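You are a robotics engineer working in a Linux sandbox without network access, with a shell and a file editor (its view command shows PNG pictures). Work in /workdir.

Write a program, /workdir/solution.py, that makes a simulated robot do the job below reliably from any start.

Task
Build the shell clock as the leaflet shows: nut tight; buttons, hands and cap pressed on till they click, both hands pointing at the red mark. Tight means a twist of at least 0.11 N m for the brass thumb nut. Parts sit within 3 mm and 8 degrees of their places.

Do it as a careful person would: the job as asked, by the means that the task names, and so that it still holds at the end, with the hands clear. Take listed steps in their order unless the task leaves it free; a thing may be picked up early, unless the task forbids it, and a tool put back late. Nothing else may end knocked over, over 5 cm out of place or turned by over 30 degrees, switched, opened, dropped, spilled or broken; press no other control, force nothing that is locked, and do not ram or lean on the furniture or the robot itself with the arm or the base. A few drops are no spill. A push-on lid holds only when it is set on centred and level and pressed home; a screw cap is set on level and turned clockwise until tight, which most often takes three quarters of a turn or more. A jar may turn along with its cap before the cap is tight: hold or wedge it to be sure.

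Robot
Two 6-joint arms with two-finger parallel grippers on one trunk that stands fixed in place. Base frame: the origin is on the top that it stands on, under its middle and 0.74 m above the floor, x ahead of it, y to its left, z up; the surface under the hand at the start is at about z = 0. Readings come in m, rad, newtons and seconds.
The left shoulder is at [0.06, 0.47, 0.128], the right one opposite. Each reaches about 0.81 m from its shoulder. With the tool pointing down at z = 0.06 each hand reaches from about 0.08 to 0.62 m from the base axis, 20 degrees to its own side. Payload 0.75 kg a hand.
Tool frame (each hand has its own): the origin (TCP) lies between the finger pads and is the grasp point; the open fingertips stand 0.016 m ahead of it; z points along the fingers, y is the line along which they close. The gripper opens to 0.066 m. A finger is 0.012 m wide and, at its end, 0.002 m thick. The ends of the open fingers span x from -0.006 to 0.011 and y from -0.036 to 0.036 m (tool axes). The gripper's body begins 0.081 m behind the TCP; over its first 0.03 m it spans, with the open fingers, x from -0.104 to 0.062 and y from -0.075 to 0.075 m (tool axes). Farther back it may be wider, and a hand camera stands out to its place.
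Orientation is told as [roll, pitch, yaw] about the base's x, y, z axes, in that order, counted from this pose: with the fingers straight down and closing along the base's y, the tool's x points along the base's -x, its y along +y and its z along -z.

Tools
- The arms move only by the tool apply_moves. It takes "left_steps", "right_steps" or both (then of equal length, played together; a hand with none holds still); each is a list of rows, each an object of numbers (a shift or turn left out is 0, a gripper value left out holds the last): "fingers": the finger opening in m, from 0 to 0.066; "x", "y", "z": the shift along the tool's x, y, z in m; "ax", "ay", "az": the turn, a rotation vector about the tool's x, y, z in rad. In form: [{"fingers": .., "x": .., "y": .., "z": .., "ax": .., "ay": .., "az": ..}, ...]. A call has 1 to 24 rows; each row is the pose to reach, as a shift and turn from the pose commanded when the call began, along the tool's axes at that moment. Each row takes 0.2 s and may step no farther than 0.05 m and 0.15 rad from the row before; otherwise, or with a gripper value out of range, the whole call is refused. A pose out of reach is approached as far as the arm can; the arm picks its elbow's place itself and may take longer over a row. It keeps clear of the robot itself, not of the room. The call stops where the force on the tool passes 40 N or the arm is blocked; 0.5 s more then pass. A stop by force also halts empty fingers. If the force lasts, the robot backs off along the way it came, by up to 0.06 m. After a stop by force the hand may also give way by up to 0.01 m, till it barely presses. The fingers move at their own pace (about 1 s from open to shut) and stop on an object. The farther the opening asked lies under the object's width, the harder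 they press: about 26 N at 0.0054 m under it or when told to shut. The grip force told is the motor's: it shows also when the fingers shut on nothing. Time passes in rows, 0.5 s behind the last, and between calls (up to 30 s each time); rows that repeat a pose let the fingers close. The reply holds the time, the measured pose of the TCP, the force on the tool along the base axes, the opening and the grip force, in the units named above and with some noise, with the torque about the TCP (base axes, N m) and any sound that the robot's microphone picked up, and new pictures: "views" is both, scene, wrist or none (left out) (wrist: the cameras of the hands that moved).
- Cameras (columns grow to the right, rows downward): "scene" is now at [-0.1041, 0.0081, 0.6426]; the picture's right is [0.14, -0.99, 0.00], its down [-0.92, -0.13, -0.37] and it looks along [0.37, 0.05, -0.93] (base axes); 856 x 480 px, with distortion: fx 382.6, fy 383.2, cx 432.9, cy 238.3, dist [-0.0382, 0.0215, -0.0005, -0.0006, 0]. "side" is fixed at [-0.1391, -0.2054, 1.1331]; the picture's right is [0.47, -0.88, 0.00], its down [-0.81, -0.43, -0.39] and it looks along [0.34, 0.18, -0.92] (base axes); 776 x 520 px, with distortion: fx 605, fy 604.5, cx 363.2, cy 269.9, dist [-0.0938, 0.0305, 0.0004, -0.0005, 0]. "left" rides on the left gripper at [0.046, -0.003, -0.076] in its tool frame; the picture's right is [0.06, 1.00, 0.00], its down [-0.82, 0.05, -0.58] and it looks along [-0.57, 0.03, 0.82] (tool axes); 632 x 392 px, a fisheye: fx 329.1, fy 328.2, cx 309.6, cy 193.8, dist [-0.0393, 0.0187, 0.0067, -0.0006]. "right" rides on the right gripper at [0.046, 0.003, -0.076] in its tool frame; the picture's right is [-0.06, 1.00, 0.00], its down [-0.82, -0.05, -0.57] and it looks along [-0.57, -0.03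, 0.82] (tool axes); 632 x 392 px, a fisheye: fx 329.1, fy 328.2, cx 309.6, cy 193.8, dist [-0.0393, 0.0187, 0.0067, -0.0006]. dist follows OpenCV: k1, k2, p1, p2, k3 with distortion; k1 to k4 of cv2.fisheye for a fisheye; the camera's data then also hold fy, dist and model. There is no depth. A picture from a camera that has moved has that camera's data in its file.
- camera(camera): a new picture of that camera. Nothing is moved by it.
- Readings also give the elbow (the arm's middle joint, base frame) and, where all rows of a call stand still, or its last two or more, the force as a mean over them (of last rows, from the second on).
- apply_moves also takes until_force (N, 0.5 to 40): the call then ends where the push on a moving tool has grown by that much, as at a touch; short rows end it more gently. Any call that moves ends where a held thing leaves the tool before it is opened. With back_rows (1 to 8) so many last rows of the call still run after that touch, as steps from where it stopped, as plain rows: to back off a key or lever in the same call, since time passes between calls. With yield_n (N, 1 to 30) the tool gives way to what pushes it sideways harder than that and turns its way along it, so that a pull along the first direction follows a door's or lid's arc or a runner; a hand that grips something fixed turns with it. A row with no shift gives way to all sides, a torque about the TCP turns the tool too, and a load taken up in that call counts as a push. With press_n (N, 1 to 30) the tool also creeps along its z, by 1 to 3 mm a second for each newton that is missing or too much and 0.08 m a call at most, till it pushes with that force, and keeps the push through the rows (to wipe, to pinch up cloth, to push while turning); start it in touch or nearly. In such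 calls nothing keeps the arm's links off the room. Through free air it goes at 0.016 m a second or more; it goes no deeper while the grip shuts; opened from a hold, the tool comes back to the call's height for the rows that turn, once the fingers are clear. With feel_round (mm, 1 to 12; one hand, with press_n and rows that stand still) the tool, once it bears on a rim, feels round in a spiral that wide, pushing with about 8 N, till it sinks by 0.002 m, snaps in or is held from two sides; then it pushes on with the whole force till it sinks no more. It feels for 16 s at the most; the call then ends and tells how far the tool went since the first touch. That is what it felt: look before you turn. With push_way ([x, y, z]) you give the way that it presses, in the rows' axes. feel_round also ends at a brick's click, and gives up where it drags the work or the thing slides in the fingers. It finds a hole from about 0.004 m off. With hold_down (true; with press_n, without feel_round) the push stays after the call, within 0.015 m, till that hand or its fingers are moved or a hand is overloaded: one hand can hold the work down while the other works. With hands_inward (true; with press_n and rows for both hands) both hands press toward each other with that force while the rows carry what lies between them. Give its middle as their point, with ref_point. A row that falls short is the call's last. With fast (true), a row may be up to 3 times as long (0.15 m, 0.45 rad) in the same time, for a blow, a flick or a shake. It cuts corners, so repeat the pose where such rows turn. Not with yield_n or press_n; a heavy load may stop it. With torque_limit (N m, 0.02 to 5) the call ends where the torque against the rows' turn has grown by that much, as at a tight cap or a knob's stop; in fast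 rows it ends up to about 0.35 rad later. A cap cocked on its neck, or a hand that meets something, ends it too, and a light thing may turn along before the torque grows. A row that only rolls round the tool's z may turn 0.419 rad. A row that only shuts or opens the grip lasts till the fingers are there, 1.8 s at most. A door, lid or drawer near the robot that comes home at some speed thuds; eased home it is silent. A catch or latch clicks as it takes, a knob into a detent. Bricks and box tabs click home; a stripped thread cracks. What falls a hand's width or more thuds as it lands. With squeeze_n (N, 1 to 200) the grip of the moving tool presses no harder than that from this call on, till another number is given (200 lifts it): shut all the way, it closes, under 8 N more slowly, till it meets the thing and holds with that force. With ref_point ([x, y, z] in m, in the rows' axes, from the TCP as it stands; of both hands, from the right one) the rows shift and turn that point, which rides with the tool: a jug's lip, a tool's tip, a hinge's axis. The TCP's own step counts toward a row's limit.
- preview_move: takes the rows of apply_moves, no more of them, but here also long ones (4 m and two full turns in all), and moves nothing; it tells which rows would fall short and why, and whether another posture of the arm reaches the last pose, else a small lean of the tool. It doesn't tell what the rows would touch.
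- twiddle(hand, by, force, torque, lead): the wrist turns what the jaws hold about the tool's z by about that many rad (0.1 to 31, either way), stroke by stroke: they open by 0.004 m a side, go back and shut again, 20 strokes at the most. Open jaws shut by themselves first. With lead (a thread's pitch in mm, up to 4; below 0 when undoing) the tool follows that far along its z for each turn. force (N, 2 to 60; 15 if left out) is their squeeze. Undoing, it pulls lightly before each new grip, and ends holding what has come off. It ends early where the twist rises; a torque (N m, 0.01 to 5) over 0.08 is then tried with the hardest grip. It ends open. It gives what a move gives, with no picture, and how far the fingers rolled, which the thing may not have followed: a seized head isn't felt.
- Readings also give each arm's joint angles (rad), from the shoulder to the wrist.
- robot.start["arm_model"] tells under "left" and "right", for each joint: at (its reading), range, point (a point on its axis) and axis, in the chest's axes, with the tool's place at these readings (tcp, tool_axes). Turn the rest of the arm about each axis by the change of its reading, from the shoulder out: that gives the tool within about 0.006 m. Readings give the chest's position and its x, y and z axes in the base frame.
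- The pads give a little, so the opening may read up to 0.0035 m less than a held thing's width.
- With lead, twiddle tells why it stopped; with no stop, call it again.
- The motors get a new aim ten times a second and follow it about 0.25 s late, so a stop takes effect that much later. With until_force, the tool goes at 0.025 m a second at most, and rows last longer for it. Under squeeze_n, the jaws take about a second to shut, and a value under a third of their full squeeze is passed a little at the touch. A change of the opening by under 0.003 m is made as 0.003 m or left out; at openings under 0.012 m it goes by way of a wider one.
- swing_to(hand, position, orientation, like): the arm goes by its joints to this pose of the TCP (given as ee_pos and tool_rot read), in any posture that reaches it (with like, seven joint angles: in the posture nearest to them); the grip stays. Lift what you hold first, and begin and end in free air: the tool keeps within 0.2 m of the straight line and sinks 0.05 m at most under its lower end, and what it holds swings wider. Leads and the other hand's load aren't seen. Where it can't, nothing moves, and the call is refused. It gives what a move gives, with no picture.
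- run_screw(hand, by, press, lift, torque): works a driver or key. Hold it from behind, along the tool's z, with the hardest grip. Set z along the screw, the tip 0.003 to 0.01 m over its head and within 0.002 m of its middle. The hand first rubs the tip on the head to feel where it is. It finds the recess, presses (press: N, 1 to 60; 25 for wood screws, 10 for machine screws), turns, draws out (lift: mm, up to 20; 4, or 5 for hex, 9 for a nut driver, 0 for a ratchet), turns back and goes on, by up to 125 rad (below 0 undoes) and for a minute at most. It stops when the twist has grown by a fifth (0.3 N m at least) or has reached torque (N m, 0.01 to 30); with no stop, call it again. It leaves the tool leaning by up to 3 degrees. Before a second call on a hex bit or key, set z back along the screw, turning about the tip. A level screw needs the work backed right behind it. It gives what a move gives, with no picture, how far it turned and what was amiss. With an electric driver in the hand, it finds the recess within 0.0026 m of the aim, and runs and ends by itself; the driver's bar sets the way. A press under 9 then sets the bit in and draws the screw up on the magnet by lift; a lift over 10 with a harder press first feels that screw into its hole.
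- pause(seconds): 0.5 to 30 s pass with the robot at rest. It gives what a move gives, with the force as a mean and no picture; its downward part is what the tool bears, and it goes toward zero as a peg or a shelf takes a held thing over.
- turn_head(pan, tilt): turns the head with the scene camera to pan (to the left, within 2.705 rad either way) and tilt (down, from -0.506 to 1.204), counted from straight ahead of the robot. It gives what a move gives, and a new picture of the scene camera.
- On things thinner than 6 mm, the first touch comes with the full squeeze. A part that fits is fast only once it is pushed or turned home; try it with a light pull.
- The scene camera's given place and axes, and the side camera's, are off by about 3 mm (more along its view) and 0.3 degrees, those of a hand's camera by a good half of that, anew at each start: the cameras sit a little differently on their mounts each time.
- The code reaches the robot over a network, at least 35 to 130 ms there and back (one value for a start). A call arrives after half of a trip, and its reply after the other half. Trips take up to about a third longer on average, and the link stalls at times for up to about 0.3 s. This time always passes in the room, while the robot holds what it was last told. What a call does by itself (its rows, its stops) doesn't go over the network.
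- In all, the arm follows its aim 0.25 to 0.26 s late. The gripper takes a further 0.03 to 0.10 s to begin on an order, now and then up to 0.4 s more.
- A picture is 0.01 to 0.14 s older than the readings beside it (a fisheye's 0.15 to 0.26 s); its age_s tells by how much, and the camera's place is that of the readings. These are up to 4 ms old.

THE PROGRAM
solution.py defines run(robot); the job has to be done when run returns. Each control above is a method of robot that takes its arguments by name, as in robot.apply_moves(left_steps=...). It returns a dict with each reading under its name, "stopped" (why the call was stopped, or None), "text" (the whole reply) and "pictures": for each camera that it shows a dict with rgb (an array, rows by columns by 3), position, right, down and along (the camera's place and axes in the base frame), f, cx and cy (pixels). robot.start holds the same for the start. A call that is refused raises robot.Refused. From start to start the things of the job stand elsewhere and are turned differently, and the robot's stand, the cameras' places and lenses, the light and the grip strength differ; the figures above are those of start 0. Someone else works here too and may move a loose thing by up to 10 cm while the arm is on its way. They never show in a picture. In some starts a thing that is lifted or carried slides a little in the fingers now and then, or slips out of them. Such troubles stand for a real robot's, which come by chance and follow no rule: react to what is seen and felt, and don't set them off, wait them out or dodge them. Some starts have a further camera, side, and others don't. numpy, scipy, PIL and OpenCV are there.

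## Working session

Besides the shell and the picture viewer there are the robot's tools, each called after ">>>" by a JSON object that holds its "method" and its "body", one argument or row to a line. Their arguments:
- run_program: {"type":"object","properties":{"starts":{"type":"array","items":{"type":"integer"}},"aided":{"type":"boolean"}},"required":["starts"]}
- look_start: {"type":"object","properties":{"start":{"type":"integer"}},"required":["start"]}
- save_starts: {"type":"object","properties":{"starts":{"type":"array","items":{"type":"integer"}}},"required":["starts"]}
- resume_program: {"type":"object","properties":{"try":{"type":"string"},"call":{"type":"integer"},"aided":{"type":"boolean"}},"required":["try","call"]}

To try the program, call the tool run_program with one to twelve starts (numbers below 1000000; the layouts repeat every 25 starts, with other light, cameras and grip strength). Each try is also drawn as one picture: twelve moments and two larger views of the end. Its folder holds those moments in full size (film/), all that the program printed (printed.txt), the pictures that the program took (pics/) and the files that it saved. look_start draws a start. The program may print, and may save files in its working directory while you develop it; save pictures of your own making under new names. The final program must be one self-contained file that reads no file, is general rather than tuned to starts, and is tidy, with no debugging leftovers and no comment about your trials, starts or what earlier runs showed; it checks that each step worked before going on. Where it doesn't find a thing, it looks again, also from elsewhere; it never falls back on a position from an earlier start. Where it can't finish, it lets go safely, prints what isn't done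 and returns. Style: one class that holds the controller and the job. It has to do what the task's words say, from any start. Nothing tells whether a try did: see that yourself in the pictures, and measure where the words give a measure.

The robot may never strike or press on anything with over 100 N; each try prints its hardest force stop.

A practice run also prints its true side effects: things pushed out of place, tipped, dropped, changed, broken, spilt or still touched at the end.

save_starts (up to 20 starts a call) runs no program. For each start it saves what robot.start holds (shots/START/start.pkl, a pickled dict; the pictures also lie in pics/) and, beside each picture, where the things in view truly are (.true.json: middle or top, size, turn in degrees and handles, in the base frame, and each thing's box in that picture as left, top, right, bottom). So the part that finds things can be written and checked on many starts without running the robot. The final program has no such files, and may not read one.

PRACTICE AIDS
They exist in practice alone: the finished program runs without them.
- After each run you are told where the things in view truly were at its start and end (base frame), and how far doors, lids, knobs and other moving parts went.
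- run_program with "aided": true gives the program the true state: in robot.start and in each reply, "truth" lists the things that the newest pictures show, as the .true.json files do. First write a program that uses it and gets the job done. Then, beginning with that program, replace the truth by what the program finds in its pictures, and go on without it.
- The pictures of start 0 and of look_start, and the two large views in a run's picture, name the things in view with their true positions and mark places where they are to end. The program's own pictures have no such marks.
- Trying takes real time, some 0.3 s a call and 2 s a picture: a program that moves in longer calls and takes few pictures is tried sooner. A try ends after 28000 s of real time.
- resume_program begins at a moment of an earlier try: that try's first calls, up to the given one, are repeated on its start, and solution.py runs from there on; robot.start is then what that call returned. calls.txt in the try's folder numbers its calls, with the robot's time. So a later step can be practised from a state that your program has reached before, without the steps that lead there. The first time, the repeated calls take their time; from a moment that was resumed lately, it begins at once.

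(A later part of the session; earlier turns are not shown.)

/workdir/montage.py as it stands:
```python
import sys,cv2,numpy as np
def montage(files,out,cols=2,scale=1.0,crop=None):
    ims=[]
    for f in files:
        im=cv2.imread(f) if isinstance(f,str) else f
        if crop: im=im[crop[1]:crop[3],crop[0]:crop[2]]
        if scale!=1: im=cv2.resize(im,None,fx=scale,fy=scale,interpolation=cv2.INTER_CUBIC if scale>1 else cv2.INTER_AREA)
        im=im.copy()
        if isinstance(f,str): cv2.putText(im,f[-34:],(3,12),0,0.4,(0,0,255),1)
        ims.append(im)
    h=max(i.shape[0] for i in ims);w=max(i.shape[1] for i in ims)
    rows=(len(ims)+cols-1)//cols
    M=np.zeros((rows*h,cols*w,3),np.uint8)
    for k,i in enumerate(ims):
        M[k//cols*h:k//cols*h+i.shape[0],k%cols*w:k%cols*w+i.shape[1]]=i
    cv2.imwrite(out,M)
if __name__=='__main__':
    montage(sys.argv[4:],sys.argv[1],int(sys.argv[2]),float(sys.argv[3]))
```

View /workdir/view/a.png

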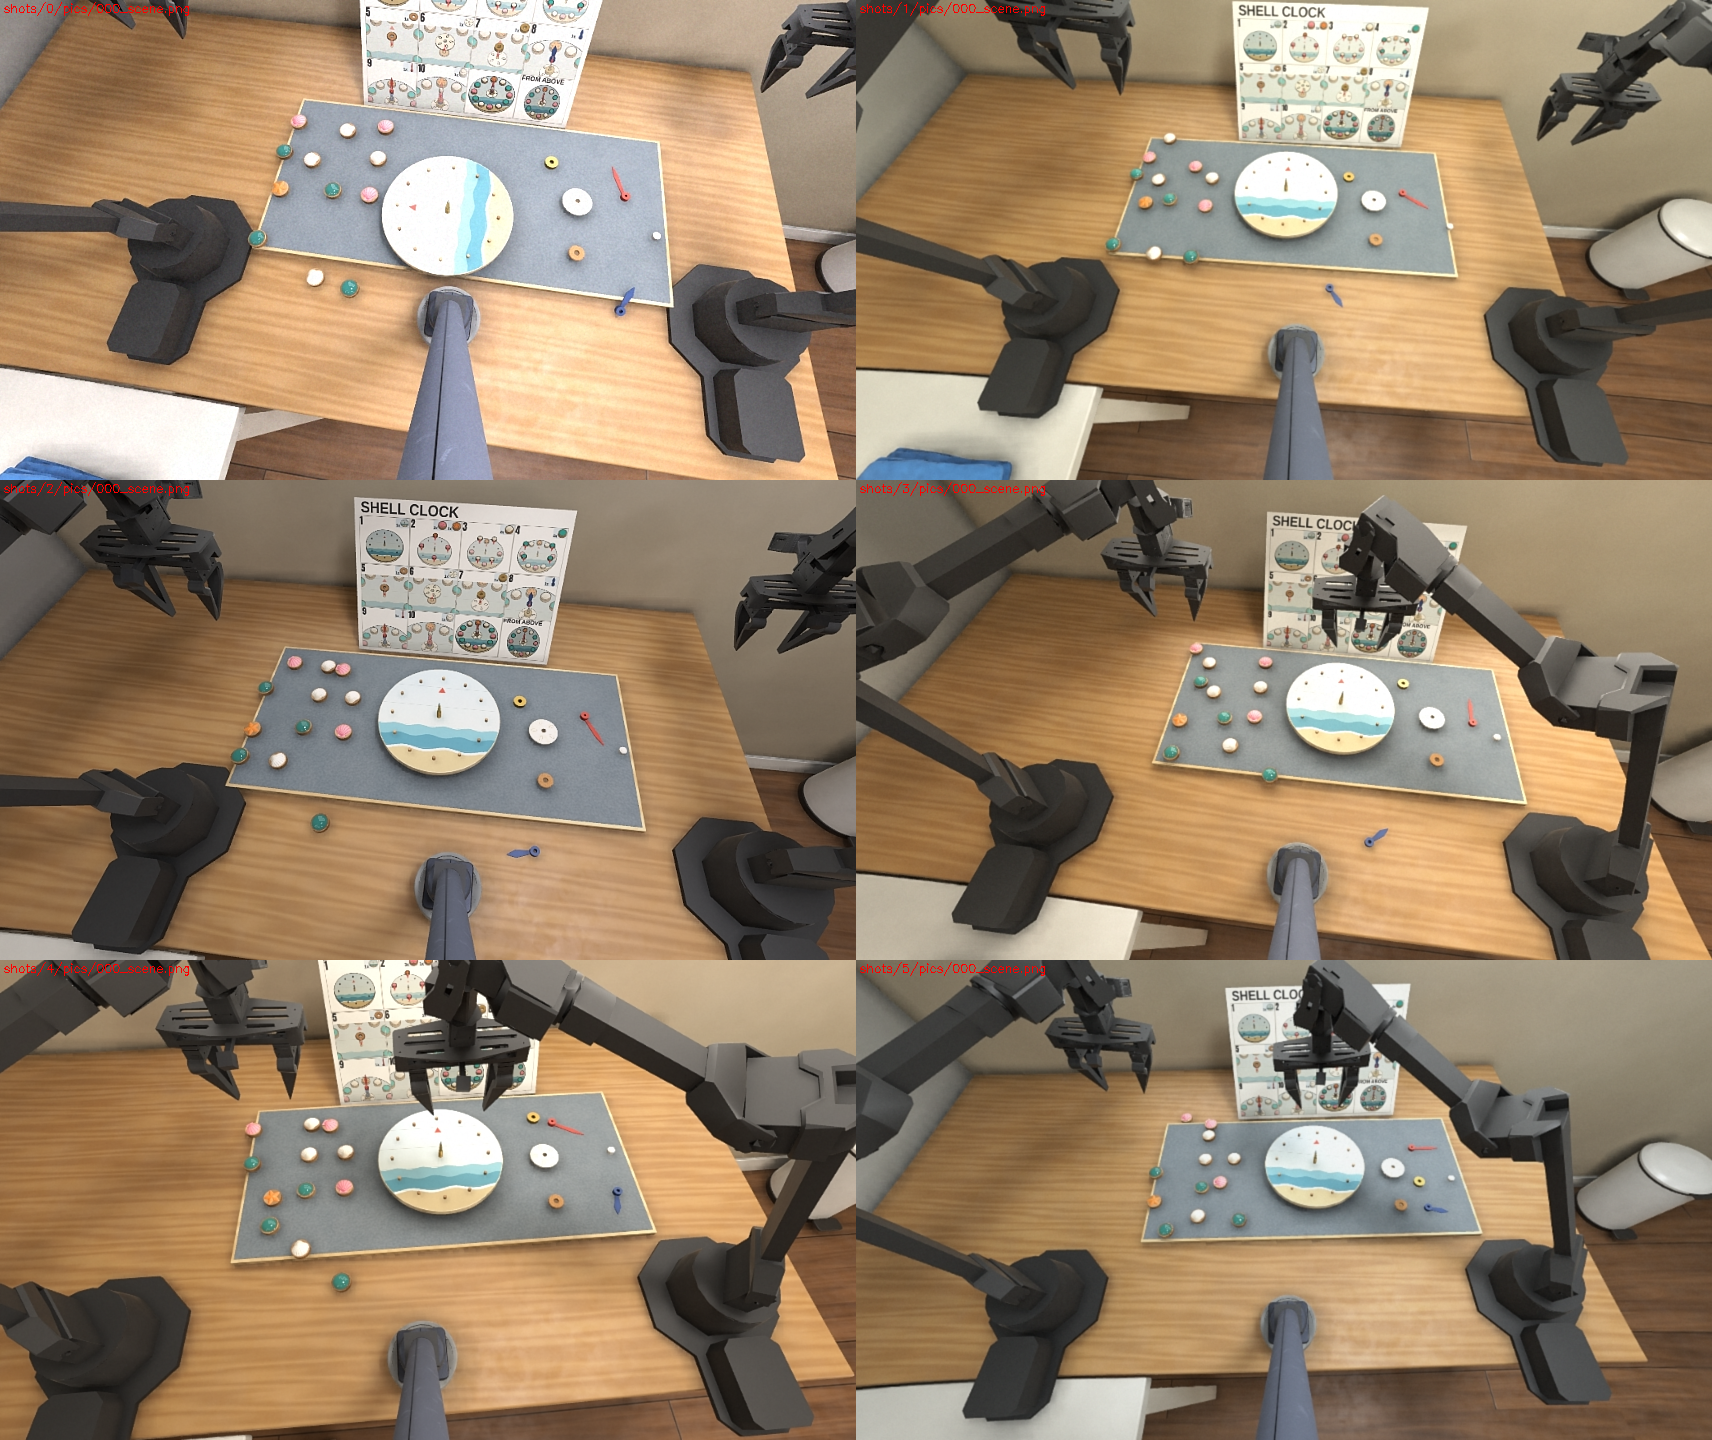

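View /workdir/view/b.png

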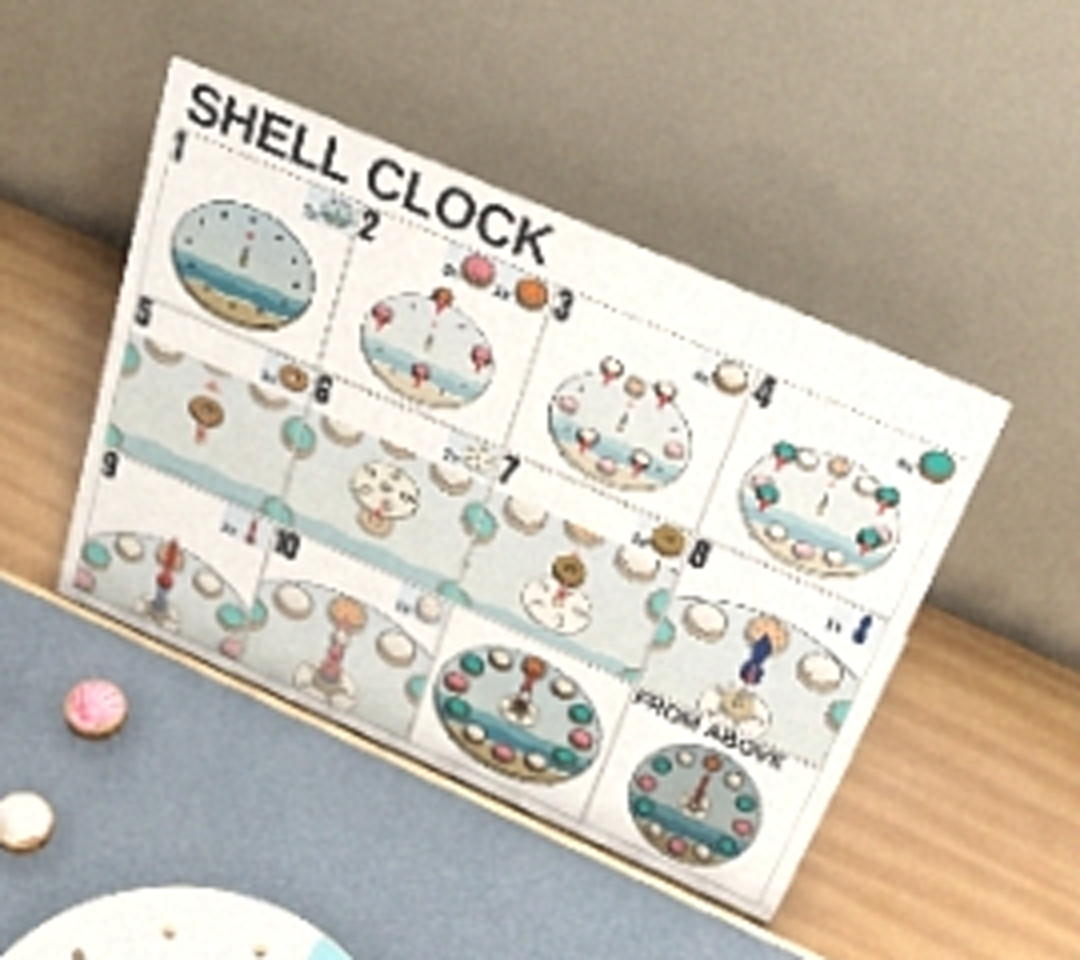

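```bash
cd /workdir; python3 montage.py view/a.png 2 1 shots/{6,7,8,9,10,11,12,13}/pics/000_scene.png;  python3 montage.py view/b.png 2 1 shots/{14,15,16,17,18,19}/pics/000_scene.png
python3 - <<'E'
import json,pickle
for s in range(20):
    T={}
    names=set()
    for c in ['scene','side','left','right']:
        d=json.load(open(f'shots/{s}/pics/000_{c}.true.json'))
        for t in d['things']:
            T[(t['name'],tuple(t['centre']))]=t
    st=pickle.load(open(f'shots/{s}/start.pkl','rb'))
    print(s,st['left_ee_pos'],st['right_ee_pos'],st['head pan, tilt'],st['pictures']['scene']['f'],st['pictures']['scene']['position'],list(st['pictures']))
    for k,t in T.items():
        if 'button' not in k[0]: print('   ',k,t['yaw'],t['tilt'],t['foot_top_z'],t['size'])
E
```

```text
0 [0.2727, 0.425, 0.2989] [0.3946, -0.4691, 0.2019] [0.145, 1.192] 382.6 [-0.1041  0.0081  0.6426] ['scene', 'right', 'left', 'side']
    ('clock face', (0.182, 0.026, 0.049)) 0.0 0 [0.012, 0.087] [0.23, 0.23, 0.074]
    ('cork washer', (0.146, -0.206, 0.022)) 90.0 0 [0.02, 0.024] [0.028, 0.028, 0.004]
    ('drilled sand dollar', (0.246, -0.206, 0.024)) 90.0 0 [0.02, 0.027] [0.054, 0.054, 0.007]
    ('brass thumb nut', (0.327, -0.158, 0.016)) 25.0 0 [0.012, 0.02] [0.025, 0.025, 0.008]
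1 [0.2905, 0.3021, 0.3492] [0.3949, -0.4696, 0.2023] [0.066, 1.08] 331.9 [-0.0957  0.0043  0.6493] ['scene', 'right', 'left', 'side']
    ('clock face', (0.346, 0.044, 0.049)) -90.0 0 [0.012, 0.087] [0.23, 0.23, 0.074]
    ('cork washer', (0.246, -0.156, 0.022)) 90.0 0 [0.02, 0.024] [0.028, 0.028, 0.004]
    ('drilled sand dollar', (0.346, -0.156, 0.024)) 90.0 0 [0.02, 0.027] [0.054, 0.054, 0.007]
    ('brass thumb nut', (0.414, -0.101, 0.016)) -45.0 0 [0.012, 0.02] [0.025, 0.025, 0.008]
2 [0.2811, 0.3928, 0.2912] [0.3947, -0.4698, 0.202] [0.112, 1.004] 382.3 [-0.091   0.0076  0.6545] ['scene', 'right', 'left', 'side']
    ('clock face', (0.296, 0.044, 0.049)) -90.0 0 [0.012, 0.087] [0.23, 0.23, 0.074]
    ('cork washer', (0.196, -0.156, 0.022)) 90.0 0 [0.02, 0.024] [0.028, 0.028, 0.004]
    ('drilled sand dollar', (0.296, -0.156, 0.024)) 90.0 0 [0.02, 0.027] [0.054, 0.054, 0.007]
    ('brass thumb nut', (0.365, -0.113, 0.016)) -58.0 0 [0.012, 0.02] [0.025, 0.025, 0.008]
3 [0.3394, 0.2449, 0.2714] [0.3453, -0.0665, 0.2366] [0.122, 1.004] 349.8 [-0.0911  0.0083  0.6545] ['scene', 'right', 'left', 'side']
    ('clock face', (0.346, -0.056, 0.049)) -90.0 0 [0.012, 0.087] [0.23, 0.23, 0.074]
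    ('cork washer', (0.246, -0.256, 0.022)) 90.0 0 [0.02, 0.024] [0.028, 0.028, 0.004]
    ('drilled sand dollar', (0.346, -0.256, 0.024)) 90.0 0 [0.02, 0.027] [0.054, 0.054, 0.007]
    ('brass thumb nut', (0.437, -0.201, 0.016)) -73.0 0 [0.012, 0.02] [0.025, 0.025, 0.008]
4 [0.3039, 0.1821, 0.2797] [0.2782, -0.0733, 0.2599] [-0.08, 1.051] 406.1 [-0.0938 -0.0054  0.6513] ['scene', 'right', 'left', 'side']
    ('clock face', (0.346, -0.056, 0.049)) -90.0 0 [0.012, 0.087] [0.23, 0.23, 0.074]
    ('cork washer', (0.246, -0.256, 0.022)) 90.0 0 [0.02, 0.024] [0.028, 0.028, 0.004]
    ('drilled sand dollar', (0.346, -0.256, 0.024)) 90.0 0 [0.02, 0.027] [0.054, 0.054, 0.007]
    ('brass thumb nut', (0.446, -0.256, 0.016)) -90.0 0 [0.012, 0.02] [0.025, 0.025, 0.008]
5 [0.3736, 0.2807, 0.2617] [0.3462, -0.0591, 0.2369] [-0.021, 1.044] 320.9 [-0.0931 -0.0014  0.6519] ['scene', 'right', 'left', 'side']
    ('clock face', (0.352, -0.069, 0.049)) -98.0 0 [0.012, 0.087] [0.23, 0.23, 0.074]
    ('cork washer', (0.246, -0.256, 0.022)) 90.0 0 [0.02, 0.024] [0.028, 0.028, 0.004]
    ('drilled sand dollar', (0.346, -0.256, 0.024)) 90.0 0 [0.02, 0.027] [0.054, 0.054, 0.007]
    ('brass thumb nut', (0.309, -0.313, 0.016)) 0.0 0 [0.012, 0.02] [0.025, 0.025, 0.008]
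6 [0.3273, 0.3399, 0.2393] [0.3483, -0.0508, 0.2359] [-0.117, 1.093] 389.4 [-0.0969 -0.0074  0.6486] ['scene', 'right', 'left', 'side']
    ('clock face', (0.346, -0.006, 0.049)) -90.0 0 [0.012, 0.087] [0.23, 0.23, 0.074]
    ('cork washer', (0.246, -0.206, 0.022)) 90.0 0 [0.02, 0.024] [0.028, 0.028, 0.004]
    ('drilled sand dollar', (0.346, -0.206, 0.024)) 90.0 0 [0.02, 0.027] [0.054, 0.054, 0.007]
    ('brass thumb nut', (0.419, -0.145, 0.016)) 10.0 0 [0.012, 0.02] [0.025, 0.025, 0.008]
7 [0.2803, 0.3116, 0.361] [0.3946, -0.4692, 0.2024] [-0.098, 1.115] 351.4 [-0.0982 -0.0061  0.6472] ['scene', 'right', 'left', 'side']
    ('clock face', (0.296, -0.006, 0.049)) -90.0 0 [0.012, 0.087] [0.23, 0.23, 0.074]
    ('cork washer', (0.196, -0.206, 0.022)) 90.0 0 [0.02, 0.024] [0.028, 0.028, 0.004]
    ('drilled sand dollar', (0.296, -0.206, 0.024)) 90.0 0 [0.02, 0.027] [0.054, 0.054, 0.007]
    ('brass thumb nut', (0.397, -0.137, 0.016)) -179.0 0 [0.012, 0.02] [0.025, 0.025, 0.008]
8 [0.3347, 0.3171, 0.2949] [0.2865, -0.0256, 0.265] [0.206, 1.148] 388.6 [-0.1016  0.0123  0.6452] ['scene', 'right', 'left', 'side']
    ('clock face', (0.296, -0.006, 0.049)) -90.0 0 [0.012, 0.087] [0.23, 0.23, 0.074]
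    ('cork washer', (0.196, -0.206, 0.022)) 90.0 0 [0.02, 0.024] [0.028, 0.028, 0.004]
    ('drilled sand dollar', (0.296, -0.206, 0.024)) 90.0 0 [0.02, 0.027] [0.054, 0.054, 0.007]
    ('brass thumb nut', (0.396, -0.206, 0.016)) -90.0 0 [0.012, 0.02] [0.025, 0.025, 0.008]
9 [0.2862, 0.2084, 0.2767] [0.3443, -0.0729, 0.236] [0.04, 1.08] 356.7 [-0.0956  0.0026  0.6493] ['scene', 'right', 'left', 'side']
    ('clock face', (0.346, -0.056, 0.049)) -90.0 0 [0.012, 0.087] [0.23, 0.23, 0.074]
    ('cork washer', (0.246, -0.256, 0.022)) 90.0 0 [0.02, 0.024] [0.028, 0.028, 0.004]
    ('drilled sand dollar', (0.346, -0.256, 0.024)) 90.0 0 [0.02, 0.027] [0.054, 0.054, 0.007]
    ('brass thumb nut', (0.45, -0.285, 0.016)) 86.0 0 [0.012, 0.02] [0.025, 0.025, 0.008]
10 [0.3142, 0.2764, 0.2914] [0.2875, -0.0094, 0.2356] [-0.007, 0.998] 306.7 [-9.020e-02 -4.000e-04  6.549e-01] ['scene', 'right', 'left', 'side']
    ('clock face', (0.296, -0.006, 0.049)) -90.0 0 [0.012, 0.087] [0.23, 0.23, 0.074]
    ('cork washer', (0.196, -0.206, 0.022)) 90.0 0 [0.02, 0.024] [0.028, 0.028, 0.004]
    ('drilled sand dollar', (0.296, -0.206, 0.024)) 90.0 0 [0.02, 0.027] [0.054, 0.054, 0.007]
    ('brass thumb nut', (0.338, -0.227, 0.016)) 67.0 0 [0.012, 0.02] [0.025, 0.025, 0.008]
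11 [0.2976, 0.3835, 0.3497] [0.3947, -0.469, 0.202] [0.326, 0.923] 337.3 [-0.0897  0.0239  0.6604] ['scene', 'right', 'left', 'side']
    ('clock face', (0.296, 0.044, 0.049)) -90.0 0 [0.012, 0.087] [0.23, 0.23, 0.074]
    ('cork washer', (0.196, -0.156, 0.022)) 90.0 0 [0.02, 0.024] [0.028, 0.028, 0.004]
    ('drilled sand dollar', (0.296, -0.156, 0.024)) 90.0 0 [0.02, 0.027] [0.054, 0.054, 0.007]
    ('brass thumb nut', (0.358, -0.135, 0.016)) 117.0 0 [0.012, 0.02] [0.025, 0.025, 0.008]
12 [0.4076, 0.3997, 0.2589] [0.2864, -0.0239, 0.2357] [-0.162, 0.951] 343.6 [-0.0883 -0.0118  0.6583] ['scene', 'right', 'left', 'side']
    ('clock face', (0.296, -0.006, 0.049)) -90.0 0 [0.012, 0.087] [0.23, 0.23, 0.074]
    ('cork washer', (0.196, -0.206, 0.022)) 90.0 0 [0.02, 0.024] [0.028, 0.028, 0.004]
    ('drilled sand dollar', (0.296, -0.206, 0.024)) 90.0 0 [0.02, 0.027] [0.054, 0.054, 0.007]
    ('brass thumb nut', (0.383, -0.302, 0.016)) 1.0 0 [0.012, 0.02] [0.025, 0.025, 0.008]
13 [0.3833, 0.3175, 0.2722] [0.3446, -0.069, 0.2371] [-0.283, 1.103] 319.9 [-0.0996 -0.0176  0.648 ] ['scene', 'right', 'left', 'side']
    ('clock face', (0.308, -0.015, 0.049)) 3.0 0 [0.012, 0.087] [0.23, 0.23, 0.074]
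    ('cork washer', (0.246, -0.256, 0.022)) 90.0 0 [0.02, 0.024] [0.028, 0.028, 0.004]
    ('drilled sand dollar', (0.346, -0.256, 0.024)) 90.0 0 [0.02, 0.027] [0.054, 0.054, 0.007]
    ('brass thumb nut', (0.44, -0.296, 0.016)) 58.0 0 [0.012, 0.02] [0.025, 0.025, 0.008]
14 [0.3247, 0.1411, 0.2691] [0.3015, -0.1839, 0.2795] [-0.351, 0.951] 348.7 [-0.0918 -0.025   0.6583] ['scene', 'right', 'left', 'side']
    ('clock face', (0.344, -0.173, 0.049)) -5.0 0 [0.012, 0.087] [0.23, 0.23, 0.074]
    ('cork washer', (0.246, -0.356, 0.022)) 90.0 0 [0.02, 0.024] [0.028, 0.028, 0.004]
    ('drilled sand dollar', (0.346, -0.356, 0.024)) 90.0 0 [0.02, 0.027] [0.054, 0.054, 0.007]
    ('brass thumb nut', (0.446, -0.356, 0.016)) -90.0 0 [0.012, 0.02] [0.025, 0.025, 0.008]
15 [0.2929, 0.2995, 0.3293] [0.2862, -0.0178, 0.2358] [-0.215, 1.042] 333.5 [-0.0945 -0.0142  0.6519] ['scene', 'right', 'left', 'side']
    ('clock face', (0.296, -0.006, 0.049)) -90.0 0 [0.012, 0.087] [0.23, 0.23, 0.074]
    ('cork washer', (0.196, -0.206, 0.022)) 90.0 0 [0.02, 0.024] [0.028, 0.028, 0.004]
    ('drilled sand dollar', (0.296, -0.206, 0.024)) 90.0 0 [0.02, 0.027] [0.054, 0.054, 0.007]
    ('brass thumb nut', (0.374, -0.229, 0.016)) 113.0 0 [0.012, 0.02] [0.025, 0.025, 0.008]
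16 [0.3065, 0.2856, 0.28] [0.3478, -0.0518, 0.2356] [-0.264, 1.089] 364.4 [-0.0983 -0.0167  0.6489] ['scene', 'right', 'left', 'side']
    ('clock face', (0.296, -0.056, 0.049)) -90.0 0 [0.012, 0.087] [0.23, 0.23, 0.074]
    ('cork washer', (0.196, -0.256, 0.022)) 90.0 0 [0.02, 0.024] [0.028, 0.028, 0.004]
    ('drilled sand dollar', (0.296, -0.256, 0.024)) 90.0 0 [0.02, 0.027] [0.054, 0.054, 0.007]
    ('brass thumb nut', (0.379, -0.188, 0.016)) 128.0 0 [0.012, 0.02] [0.025, 0.025, 0.008]
17 [0.3436, 0.4492, 0.2657] [0.2873, -0.016, 0.236] [0.028, 1.061] 381.1 [-0.0943  0.0018  0.6507] ['scene', 'right', 'left', 'side']
    ('clock face', (0.346, 0.044, 0.049)) -90.0 0 [0.012, 0.087] [0.23, 0.23, 0.074]
    ('cork washer', (0.246, -0.156, 0.022)) 90.0 0 [0.02, 0.024] [0.028, 0.028, 0.004]
    ('drilled sand dollar', (0.346, -0.156, 0.024)) 90.0 0 [0.02, 0.027] [0.054, 0.054, 0.007]
    ('brass thumb nut', (0.394, -0.114, 0.016)) 31.0 0 [0.012, 0.02] [0.025, 0.025, 0.008]
18 [0.2979, 0.191, 0.2663] [0.3369, -0.1006, 0.2364] [-0.003, 1.007] 384.5 [-9.070e-02 -3.000e-04  6.544e-01] ['scene', 'right', 'left', 'side']
    ('clock face', (0.346, -0.106, 0.049)) -90.0 0 [0.012, 0.087] [0.23, 0.23, 0.074]
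    ('cork washer', (0.246, -0.306, 0.022)) 90.0 0 [0.02, 0.024] [0.028, 0.028, 0.004]
    ('drilled sand dollar', (0.346, -0.306, 0.024)) 90.0 0 [0.02, 0.027] [0.054, 0.054, 0.007]
    ('brass thumb nut', (0.402, -0.27, 0.016)) -168.0 0 [0.012, 0.02] [0.025, 0.025, 0.008]
19 [0.3479, 0.3587, 0.275] [0.3945, -0.4704, 0.2022] [-0.079, 0.984] 356.7 [-0.0896 -0.0056  0.6558] ['scene', 'right', 'left', 'side']
    ('clock face', (0.296, -0.006, 0.049)) -90.0 0 [0.012, 0.087] [0.23, 0.23, 0.074]
    ('cork washer', (0.196, -0.206, 0.022)) 90.0 0 [0.02, 0.024] [0.028, 0.028, 0.004]
    ('drilled sand dollar', (0.296, -0.206, 0.024)) 90.0 0 [0.02, 0.027] [0.054, 0.054, 0.007]
    ('brass thumb nut', (0.34, -0.144, 0.016)) -175.0 0 [0.012, 0.02] [0.025, 0.025, 0.008]
```

View /workdir/view/a.png

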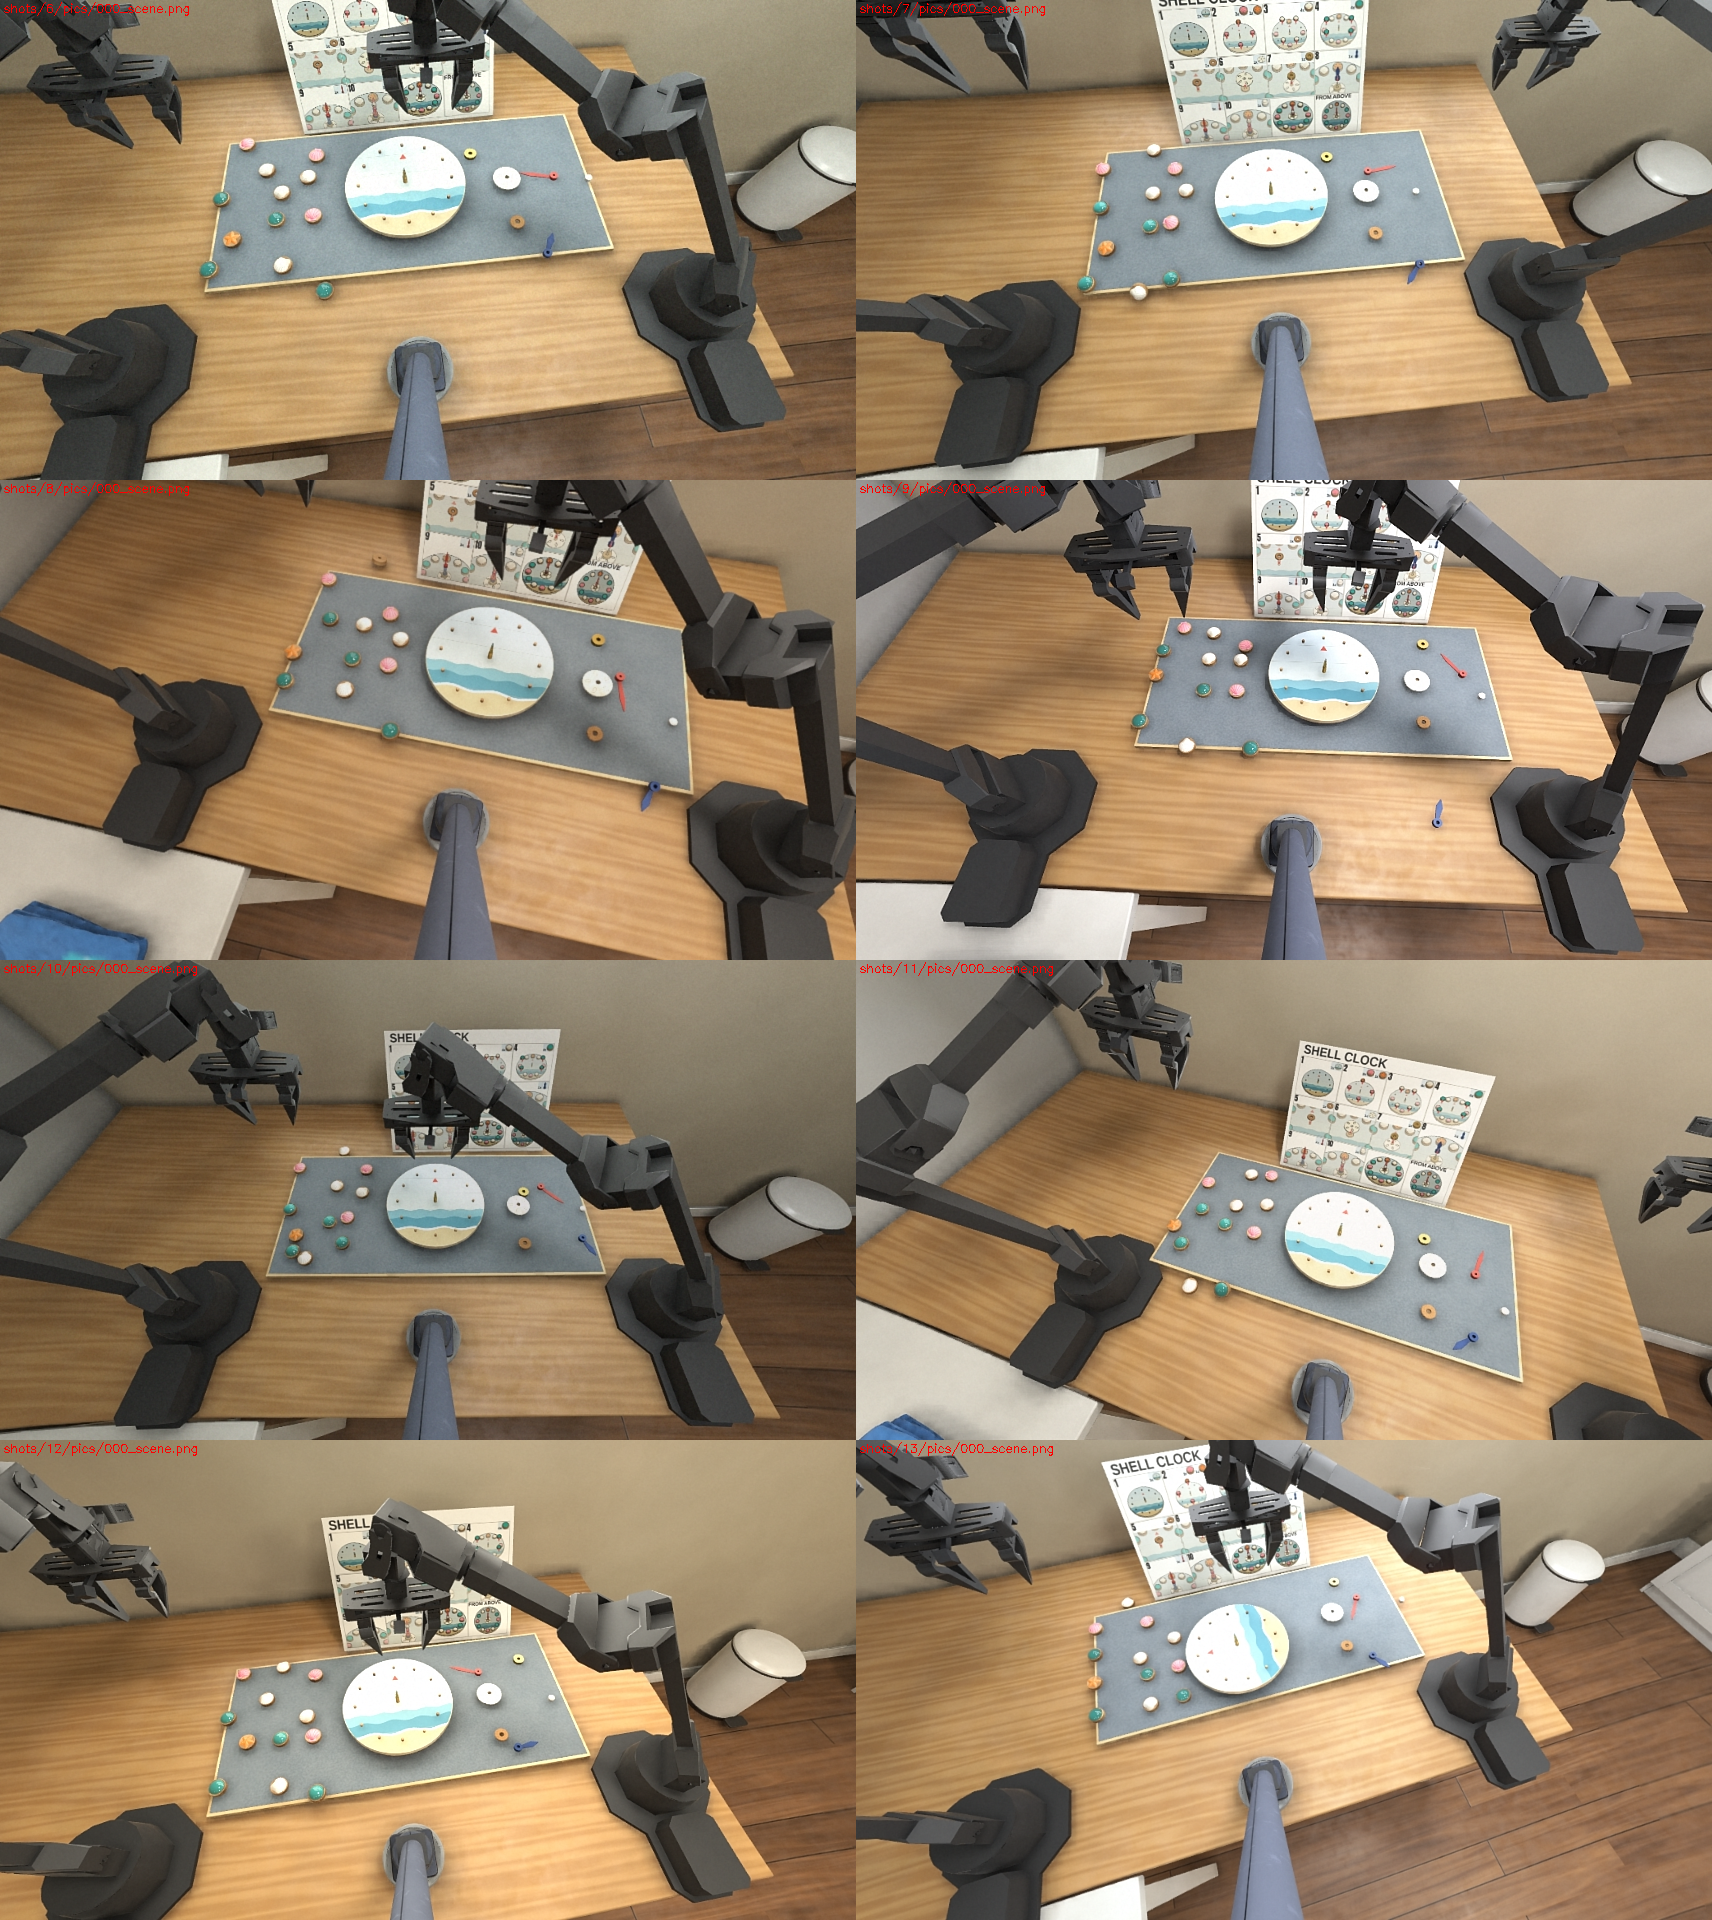

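>>> {"method": "look_start", "body": {
  "start": 2
}}

```text
time: 0.0
left_ee_pos: [0.2811, 0.3928, 0.2912]
left_tool_rot: [0.005, 0.016, 0.0]
left_contact_force: [-0.8, 0.1, -1.3]
left_wrist_torque: [-0.03, -0.01, 0.03]
left_opening: 0.0661
left_finger_force: 0.0
left_joint angles: [0.337, -0.38, 0.0, 1.742, 0.0, 1.796, 0.335]
left_elbow: [0.007, 0.4879, 0.4289]
right_ee_pos: [0.3947, -0.4698, 0.202]
right_tool_rot: [0.0, 0.021, 0.007]
right_contact_force: [-0.1, -0.1, 0.0]
right_wrist_torque: [-0.02, -0.01, -0.01]
right_opening: 0.0661
right_finger_force: 0.1
right_joint angles: [0.0, -0.065, 0.0, 1.735, -0.002, 1.492, -0.007]
right_elbow: [0.1, -0.4701, 0.4311]
chest position: [0.0001, -0.0001, 0.128]
chest axes: [[1.0, 0.0, 0.0], [0.0, 1.0, 0.0], [0.0, 0.0, 1.0]]
head pan, tilt: [0.112, 1.004]
pictures: runs/002_start2/pics/000_scene.png, runs/002_start2/pics/000_right.png, runs/002_start2/pics/000_left.png, runs/002_start2/pics/000_side.png
```

>>> {"method": "save_starts", "body": {
  "starts": [20,21,22,23,24,25,26,27,28,33,38,39,58,108,1003,1008]
}}

```text
shots/20: start.pkl, pics/000_scene.true.json, pics/000_right.true.json, pics/000_left.true.json, pics/000_side.true.json
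shots/21: start.pkl, pics/000_scene.true.json, pics/000_right.true.json, pics/000_left.true.json, pics/000_side.true.json
shots/22: start.pkl, pics/000_scene.true.json, pics/000_right.true.json, pics/000_left.true.json, pics/000_side.true.json
shots/23: start.pkl, pics/000_scene.true.json, pics/000_right.true.json, pics/000_left.true.json, pics/000_side.true.json
shots/24: start.pkl, pics/000_scene.true.json, pics/000_right.true.json, pics/000_left.true.json, pics/000_side.true.json
shots/25: start.pkl, pics/000_scene.true.json, pics/000_right.true.json, pics/000_left.true.json, pics/000_side.true.json
shots/26: start.pkl, pics/000_scene.true.json, pics/000_right.true.json, pics/000_left.true.json, pics/000_side.true.json
shots/27: start.pkl, pics/000_scene.true.json, pics/000_right.true.json, pics/000_left.true.json, pics/000_side.true.json
shots/28: start.pkl, pics/000_scene.true.json, pics/000_right.true.json, pics/000_left.true.json, pics/000_side.true.json
shots/33: start.pkl, pics/000_scene.true.json, pics/000_right.true.json, pics/000_left.true.json, pics/000_side.true.json
shots/38: start.pkl, pics/000_scene.true.json, pics/000_right.true.json, pics/000_left.true.json, pics/000_side.true.json
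shots/39: start.pkl, pics/000_scene.true.json, pics/000_right.true.json, pics/000_left.true.json, pics/000_side.true.json
shots/58: start.pkl, pics/000_scene.true.json, pics/000_right.true.json, pics/000_left.true.json, pics/000_side.true.json
shots/108: start.pkl, pics/000_scene.true.json, pics/000_right.true.json, pics/000_left.true.json, pics/000_side.true.json
shots/1003: start.pkl, pics/000_scene.true.json, pics/000_right.true.json, pics/000_left.true.json, pics/000_side.true.json
shots/1008: start.pkl, pics/000_scene.true.json, pics/000_right.true.json, pics/000_left.true.json, pics/000_side.true.json
```

```bash
cd /workdir; python3 - <<'E'
import json,pickle,os
for s in sorted(map(int,os.listdir('shots'))):
    T={}
    st=pickle.load(open(f'shots/{s}/start.pkl','rb'))
    for c in st['pictures']:
        d=json.load(open(f'shots/{s}/pics/000_{c}.true.json'))
        for t in d['things']:
            T[(t['name'],tuple(t['centre']))]=t
    print(s,len(T),list(st['pictures']),[ (k[1],t['yaw']) for k,t in T.items() if k[0]=='clock face'])
    for k,t in T.items():
        if t['tilt']!=0: print('   ',k,t['yaw'],t['tilt'],t['foot_top_z'],t['size'])
E
```

```text
0 16 ['scene', 'right', 'left', 'side'] [((0.182, 0.026, 0.049), 0.0)]
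1 16 ['scene', 'right', 'left', 'side'] [((0.346, 0.044, 0.049), -90.0)]
2 16 ['scene', 'right', 'left', 'side'] [((0.296, 0.044, 0.049), -90.0)]
3 16 ['scene', 'right', 'left', 'side'] [((0.346, -0.056, 0.049), -90.0)]
    ('sea glass button', (0.176, 0.072, 0.021)) -87.0 1 [0.012, 0.029] [0.032, 0.032, 0.017]
4 16 ['scene', 'right', 'left', 'side'] [((0.346, -0.056, 0.049), -90.0)]
5 16 ['scene', 'right', 'left', 'side'] [((0.352, -0.069, 0.049), -98.0)]
6 16 ['scene', 'right', 'left', 'side'] [((0.346, -0.006, 0.049), -90.0)]
7 16 ['scene', 'right', 'left', 'side'] [((0.296, -0.006, 0.049), -90.0)]
    ('cockle button', (0.118, 0.257, 0.017)) 158.0 43 [-0.003, 0.037] [0.032, 0.032, 0.018]
8 16 ['scene', 'right', 'left', 'side'] [((0.296, -0.006, 0.049), -90.0)]
    ('cockle button', (0.512, 0.263, 0.009)) -92.0 159 [-0.008, 0.025] [0.032, 0.032, 0.018]
9 16 ['scene', 'right', 'left', 'side'] [((0.346, -0.056, 0.049), -90.0)]
10 16 ['scene', 'right', 'left', 'side'] [((0.296, -0.006, 0.049), -90.0)]
11 16 ['scene', 'right', 'left', 'side'] [((0.296, 0.044, 0.049), -90.0)]
    ('sea glass button', (0.115, 0.237, 0.015)) -1.0 30 [0.0, 0.031] [0.032, 0.032, 0.017]
12 16 ['scene', 'right', 'left', 'side'] [((0.296, -0.006, 0.049), -90.0)]
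13 16 ['scene', 'right', 'left', 'side'] [((0.308, -0.015, 0.049), 3.0)]
14 16 ['scene', 'right', 'left', 'side'] [((0.344, -0.173, 0.049), -5.0)]
15 16 ['scene', 'right', 'left', 'side'] [((0.296, -0.006, 0.049), -90.0)]
16 16 ['scene', 'right', 'left', 'side'] [((0.296, -0.056, 0.049), -90.0)]
17 16 ['scene', 'right', 'left', 'side'] [((0.346, 0.044, 0.049), -90.0)]
18 16 ['scene', 'right', 'left', 'side'] [((0.346, -0.106, 0.049), -90.0)]
    ('scallop button', (0.522, 0.251, 0.017)) 18.0 45 [-0.003, 0.036] [0.032, 0.032, 0.016]
19 16 ['scene', 'right', 'left', 'side'] [((0.296, -0.006, 0.049), -90.0)]
20 16 ['scene', 'right', 'left', 'side'] [((0.314, -0.074, 0.049), -1.0)]
    ('cockle button', (0.168, 0.185, 0.017)) 157.0 43 [-0.003, 0.037] [0.032, 0.032, 0.018]
21 16 ['scene', 'right', 'left', 'side'] [((0.346, -0.056, 0.049), -90.0)]
22 16 ['scene', 'right', 'left', 'side'] [((0.296, -0.006, 0.049), -90.0)]
23 16 ['scene', 'right', 'left', 'side'] [((0.296, -0.006, 0.049), -90.0)]
24 16 ['scene', 'right', 'left', 'side'] [((0.222, -0.001, 0.049), 76.0)]
25 16 ['scene', 'right', 'left', 'side'] [((0.182, 0.026, 0.049), 0.0)]
26 16 ['scene', 'right', 'left', 'side'] [((0.346, 0.044, 0.049), -90.0)]
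27 16 ['scene', 'right', 'left', 'side'] [((0.296, 0.044, 0.049), -90.0)]
28 16 ['scene', 'right', 'left', 'side'] [((0.346, -0.056, 0.049), -90.0)]
    ('sea glass button', (0.176, 0.072, 0.021)) -87.0 1 [0.012, 0.029] [0.032, 0.032, 0.017]
33 16 ['scene', 'right', 'left', 'side'] [((0.296, -0.006, 0.049), -90.0)]
    ('cockle button', (0.512, 0.263, 0.009)) -92.0 159 [-0.008, 0.025] [0.032, 0.032, 0.018]
38 16 ['scene', 'right', 'left', 'side'] [((0.308, -0.015, 0.049), 3.0)]
39 16 ['scene', 'right', 'left', 'side'] [((0.344, -0.173, 0.049), -5.0)]
58 16 ['scene', 'right', 'left', 'side'] [((0.296, -0.006, 0.049), -90.0)]
    ('cockle button', (0.512, 0.264, 0.009)) -92.0 159 [-0.008, 0.025] [0.032, 0.032, 0.018]
108 16 ['scene', 'right', 'left', 'side'] [((0.296, -0.006, 0.049), -90.0)]
    ('cockle button', (0.512, 0.263, 0.009)) -92.0 159 [-0.008, 0.025] [0.032, 0.032, 0.018]
1003 16 ['scene', 'right', 'left', 'side'] [((0.346, -0.056, 0.049), -90.0)]
    ('sea glass button', (0.176, 0.072, 0.021)) -87.0 1 [0.012, 0.029] [0.032, 0.032, 0.017]
1008 16 ['scene', 'right', 'left', 'side'] [((0.296, -0.006, 0.049), -90.0)]
    ('cockle button', (0.512, 0.264, 0.009)) -92.0 159 [-0.008, 0.025] [0.032, 0.032, 0.018]
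```

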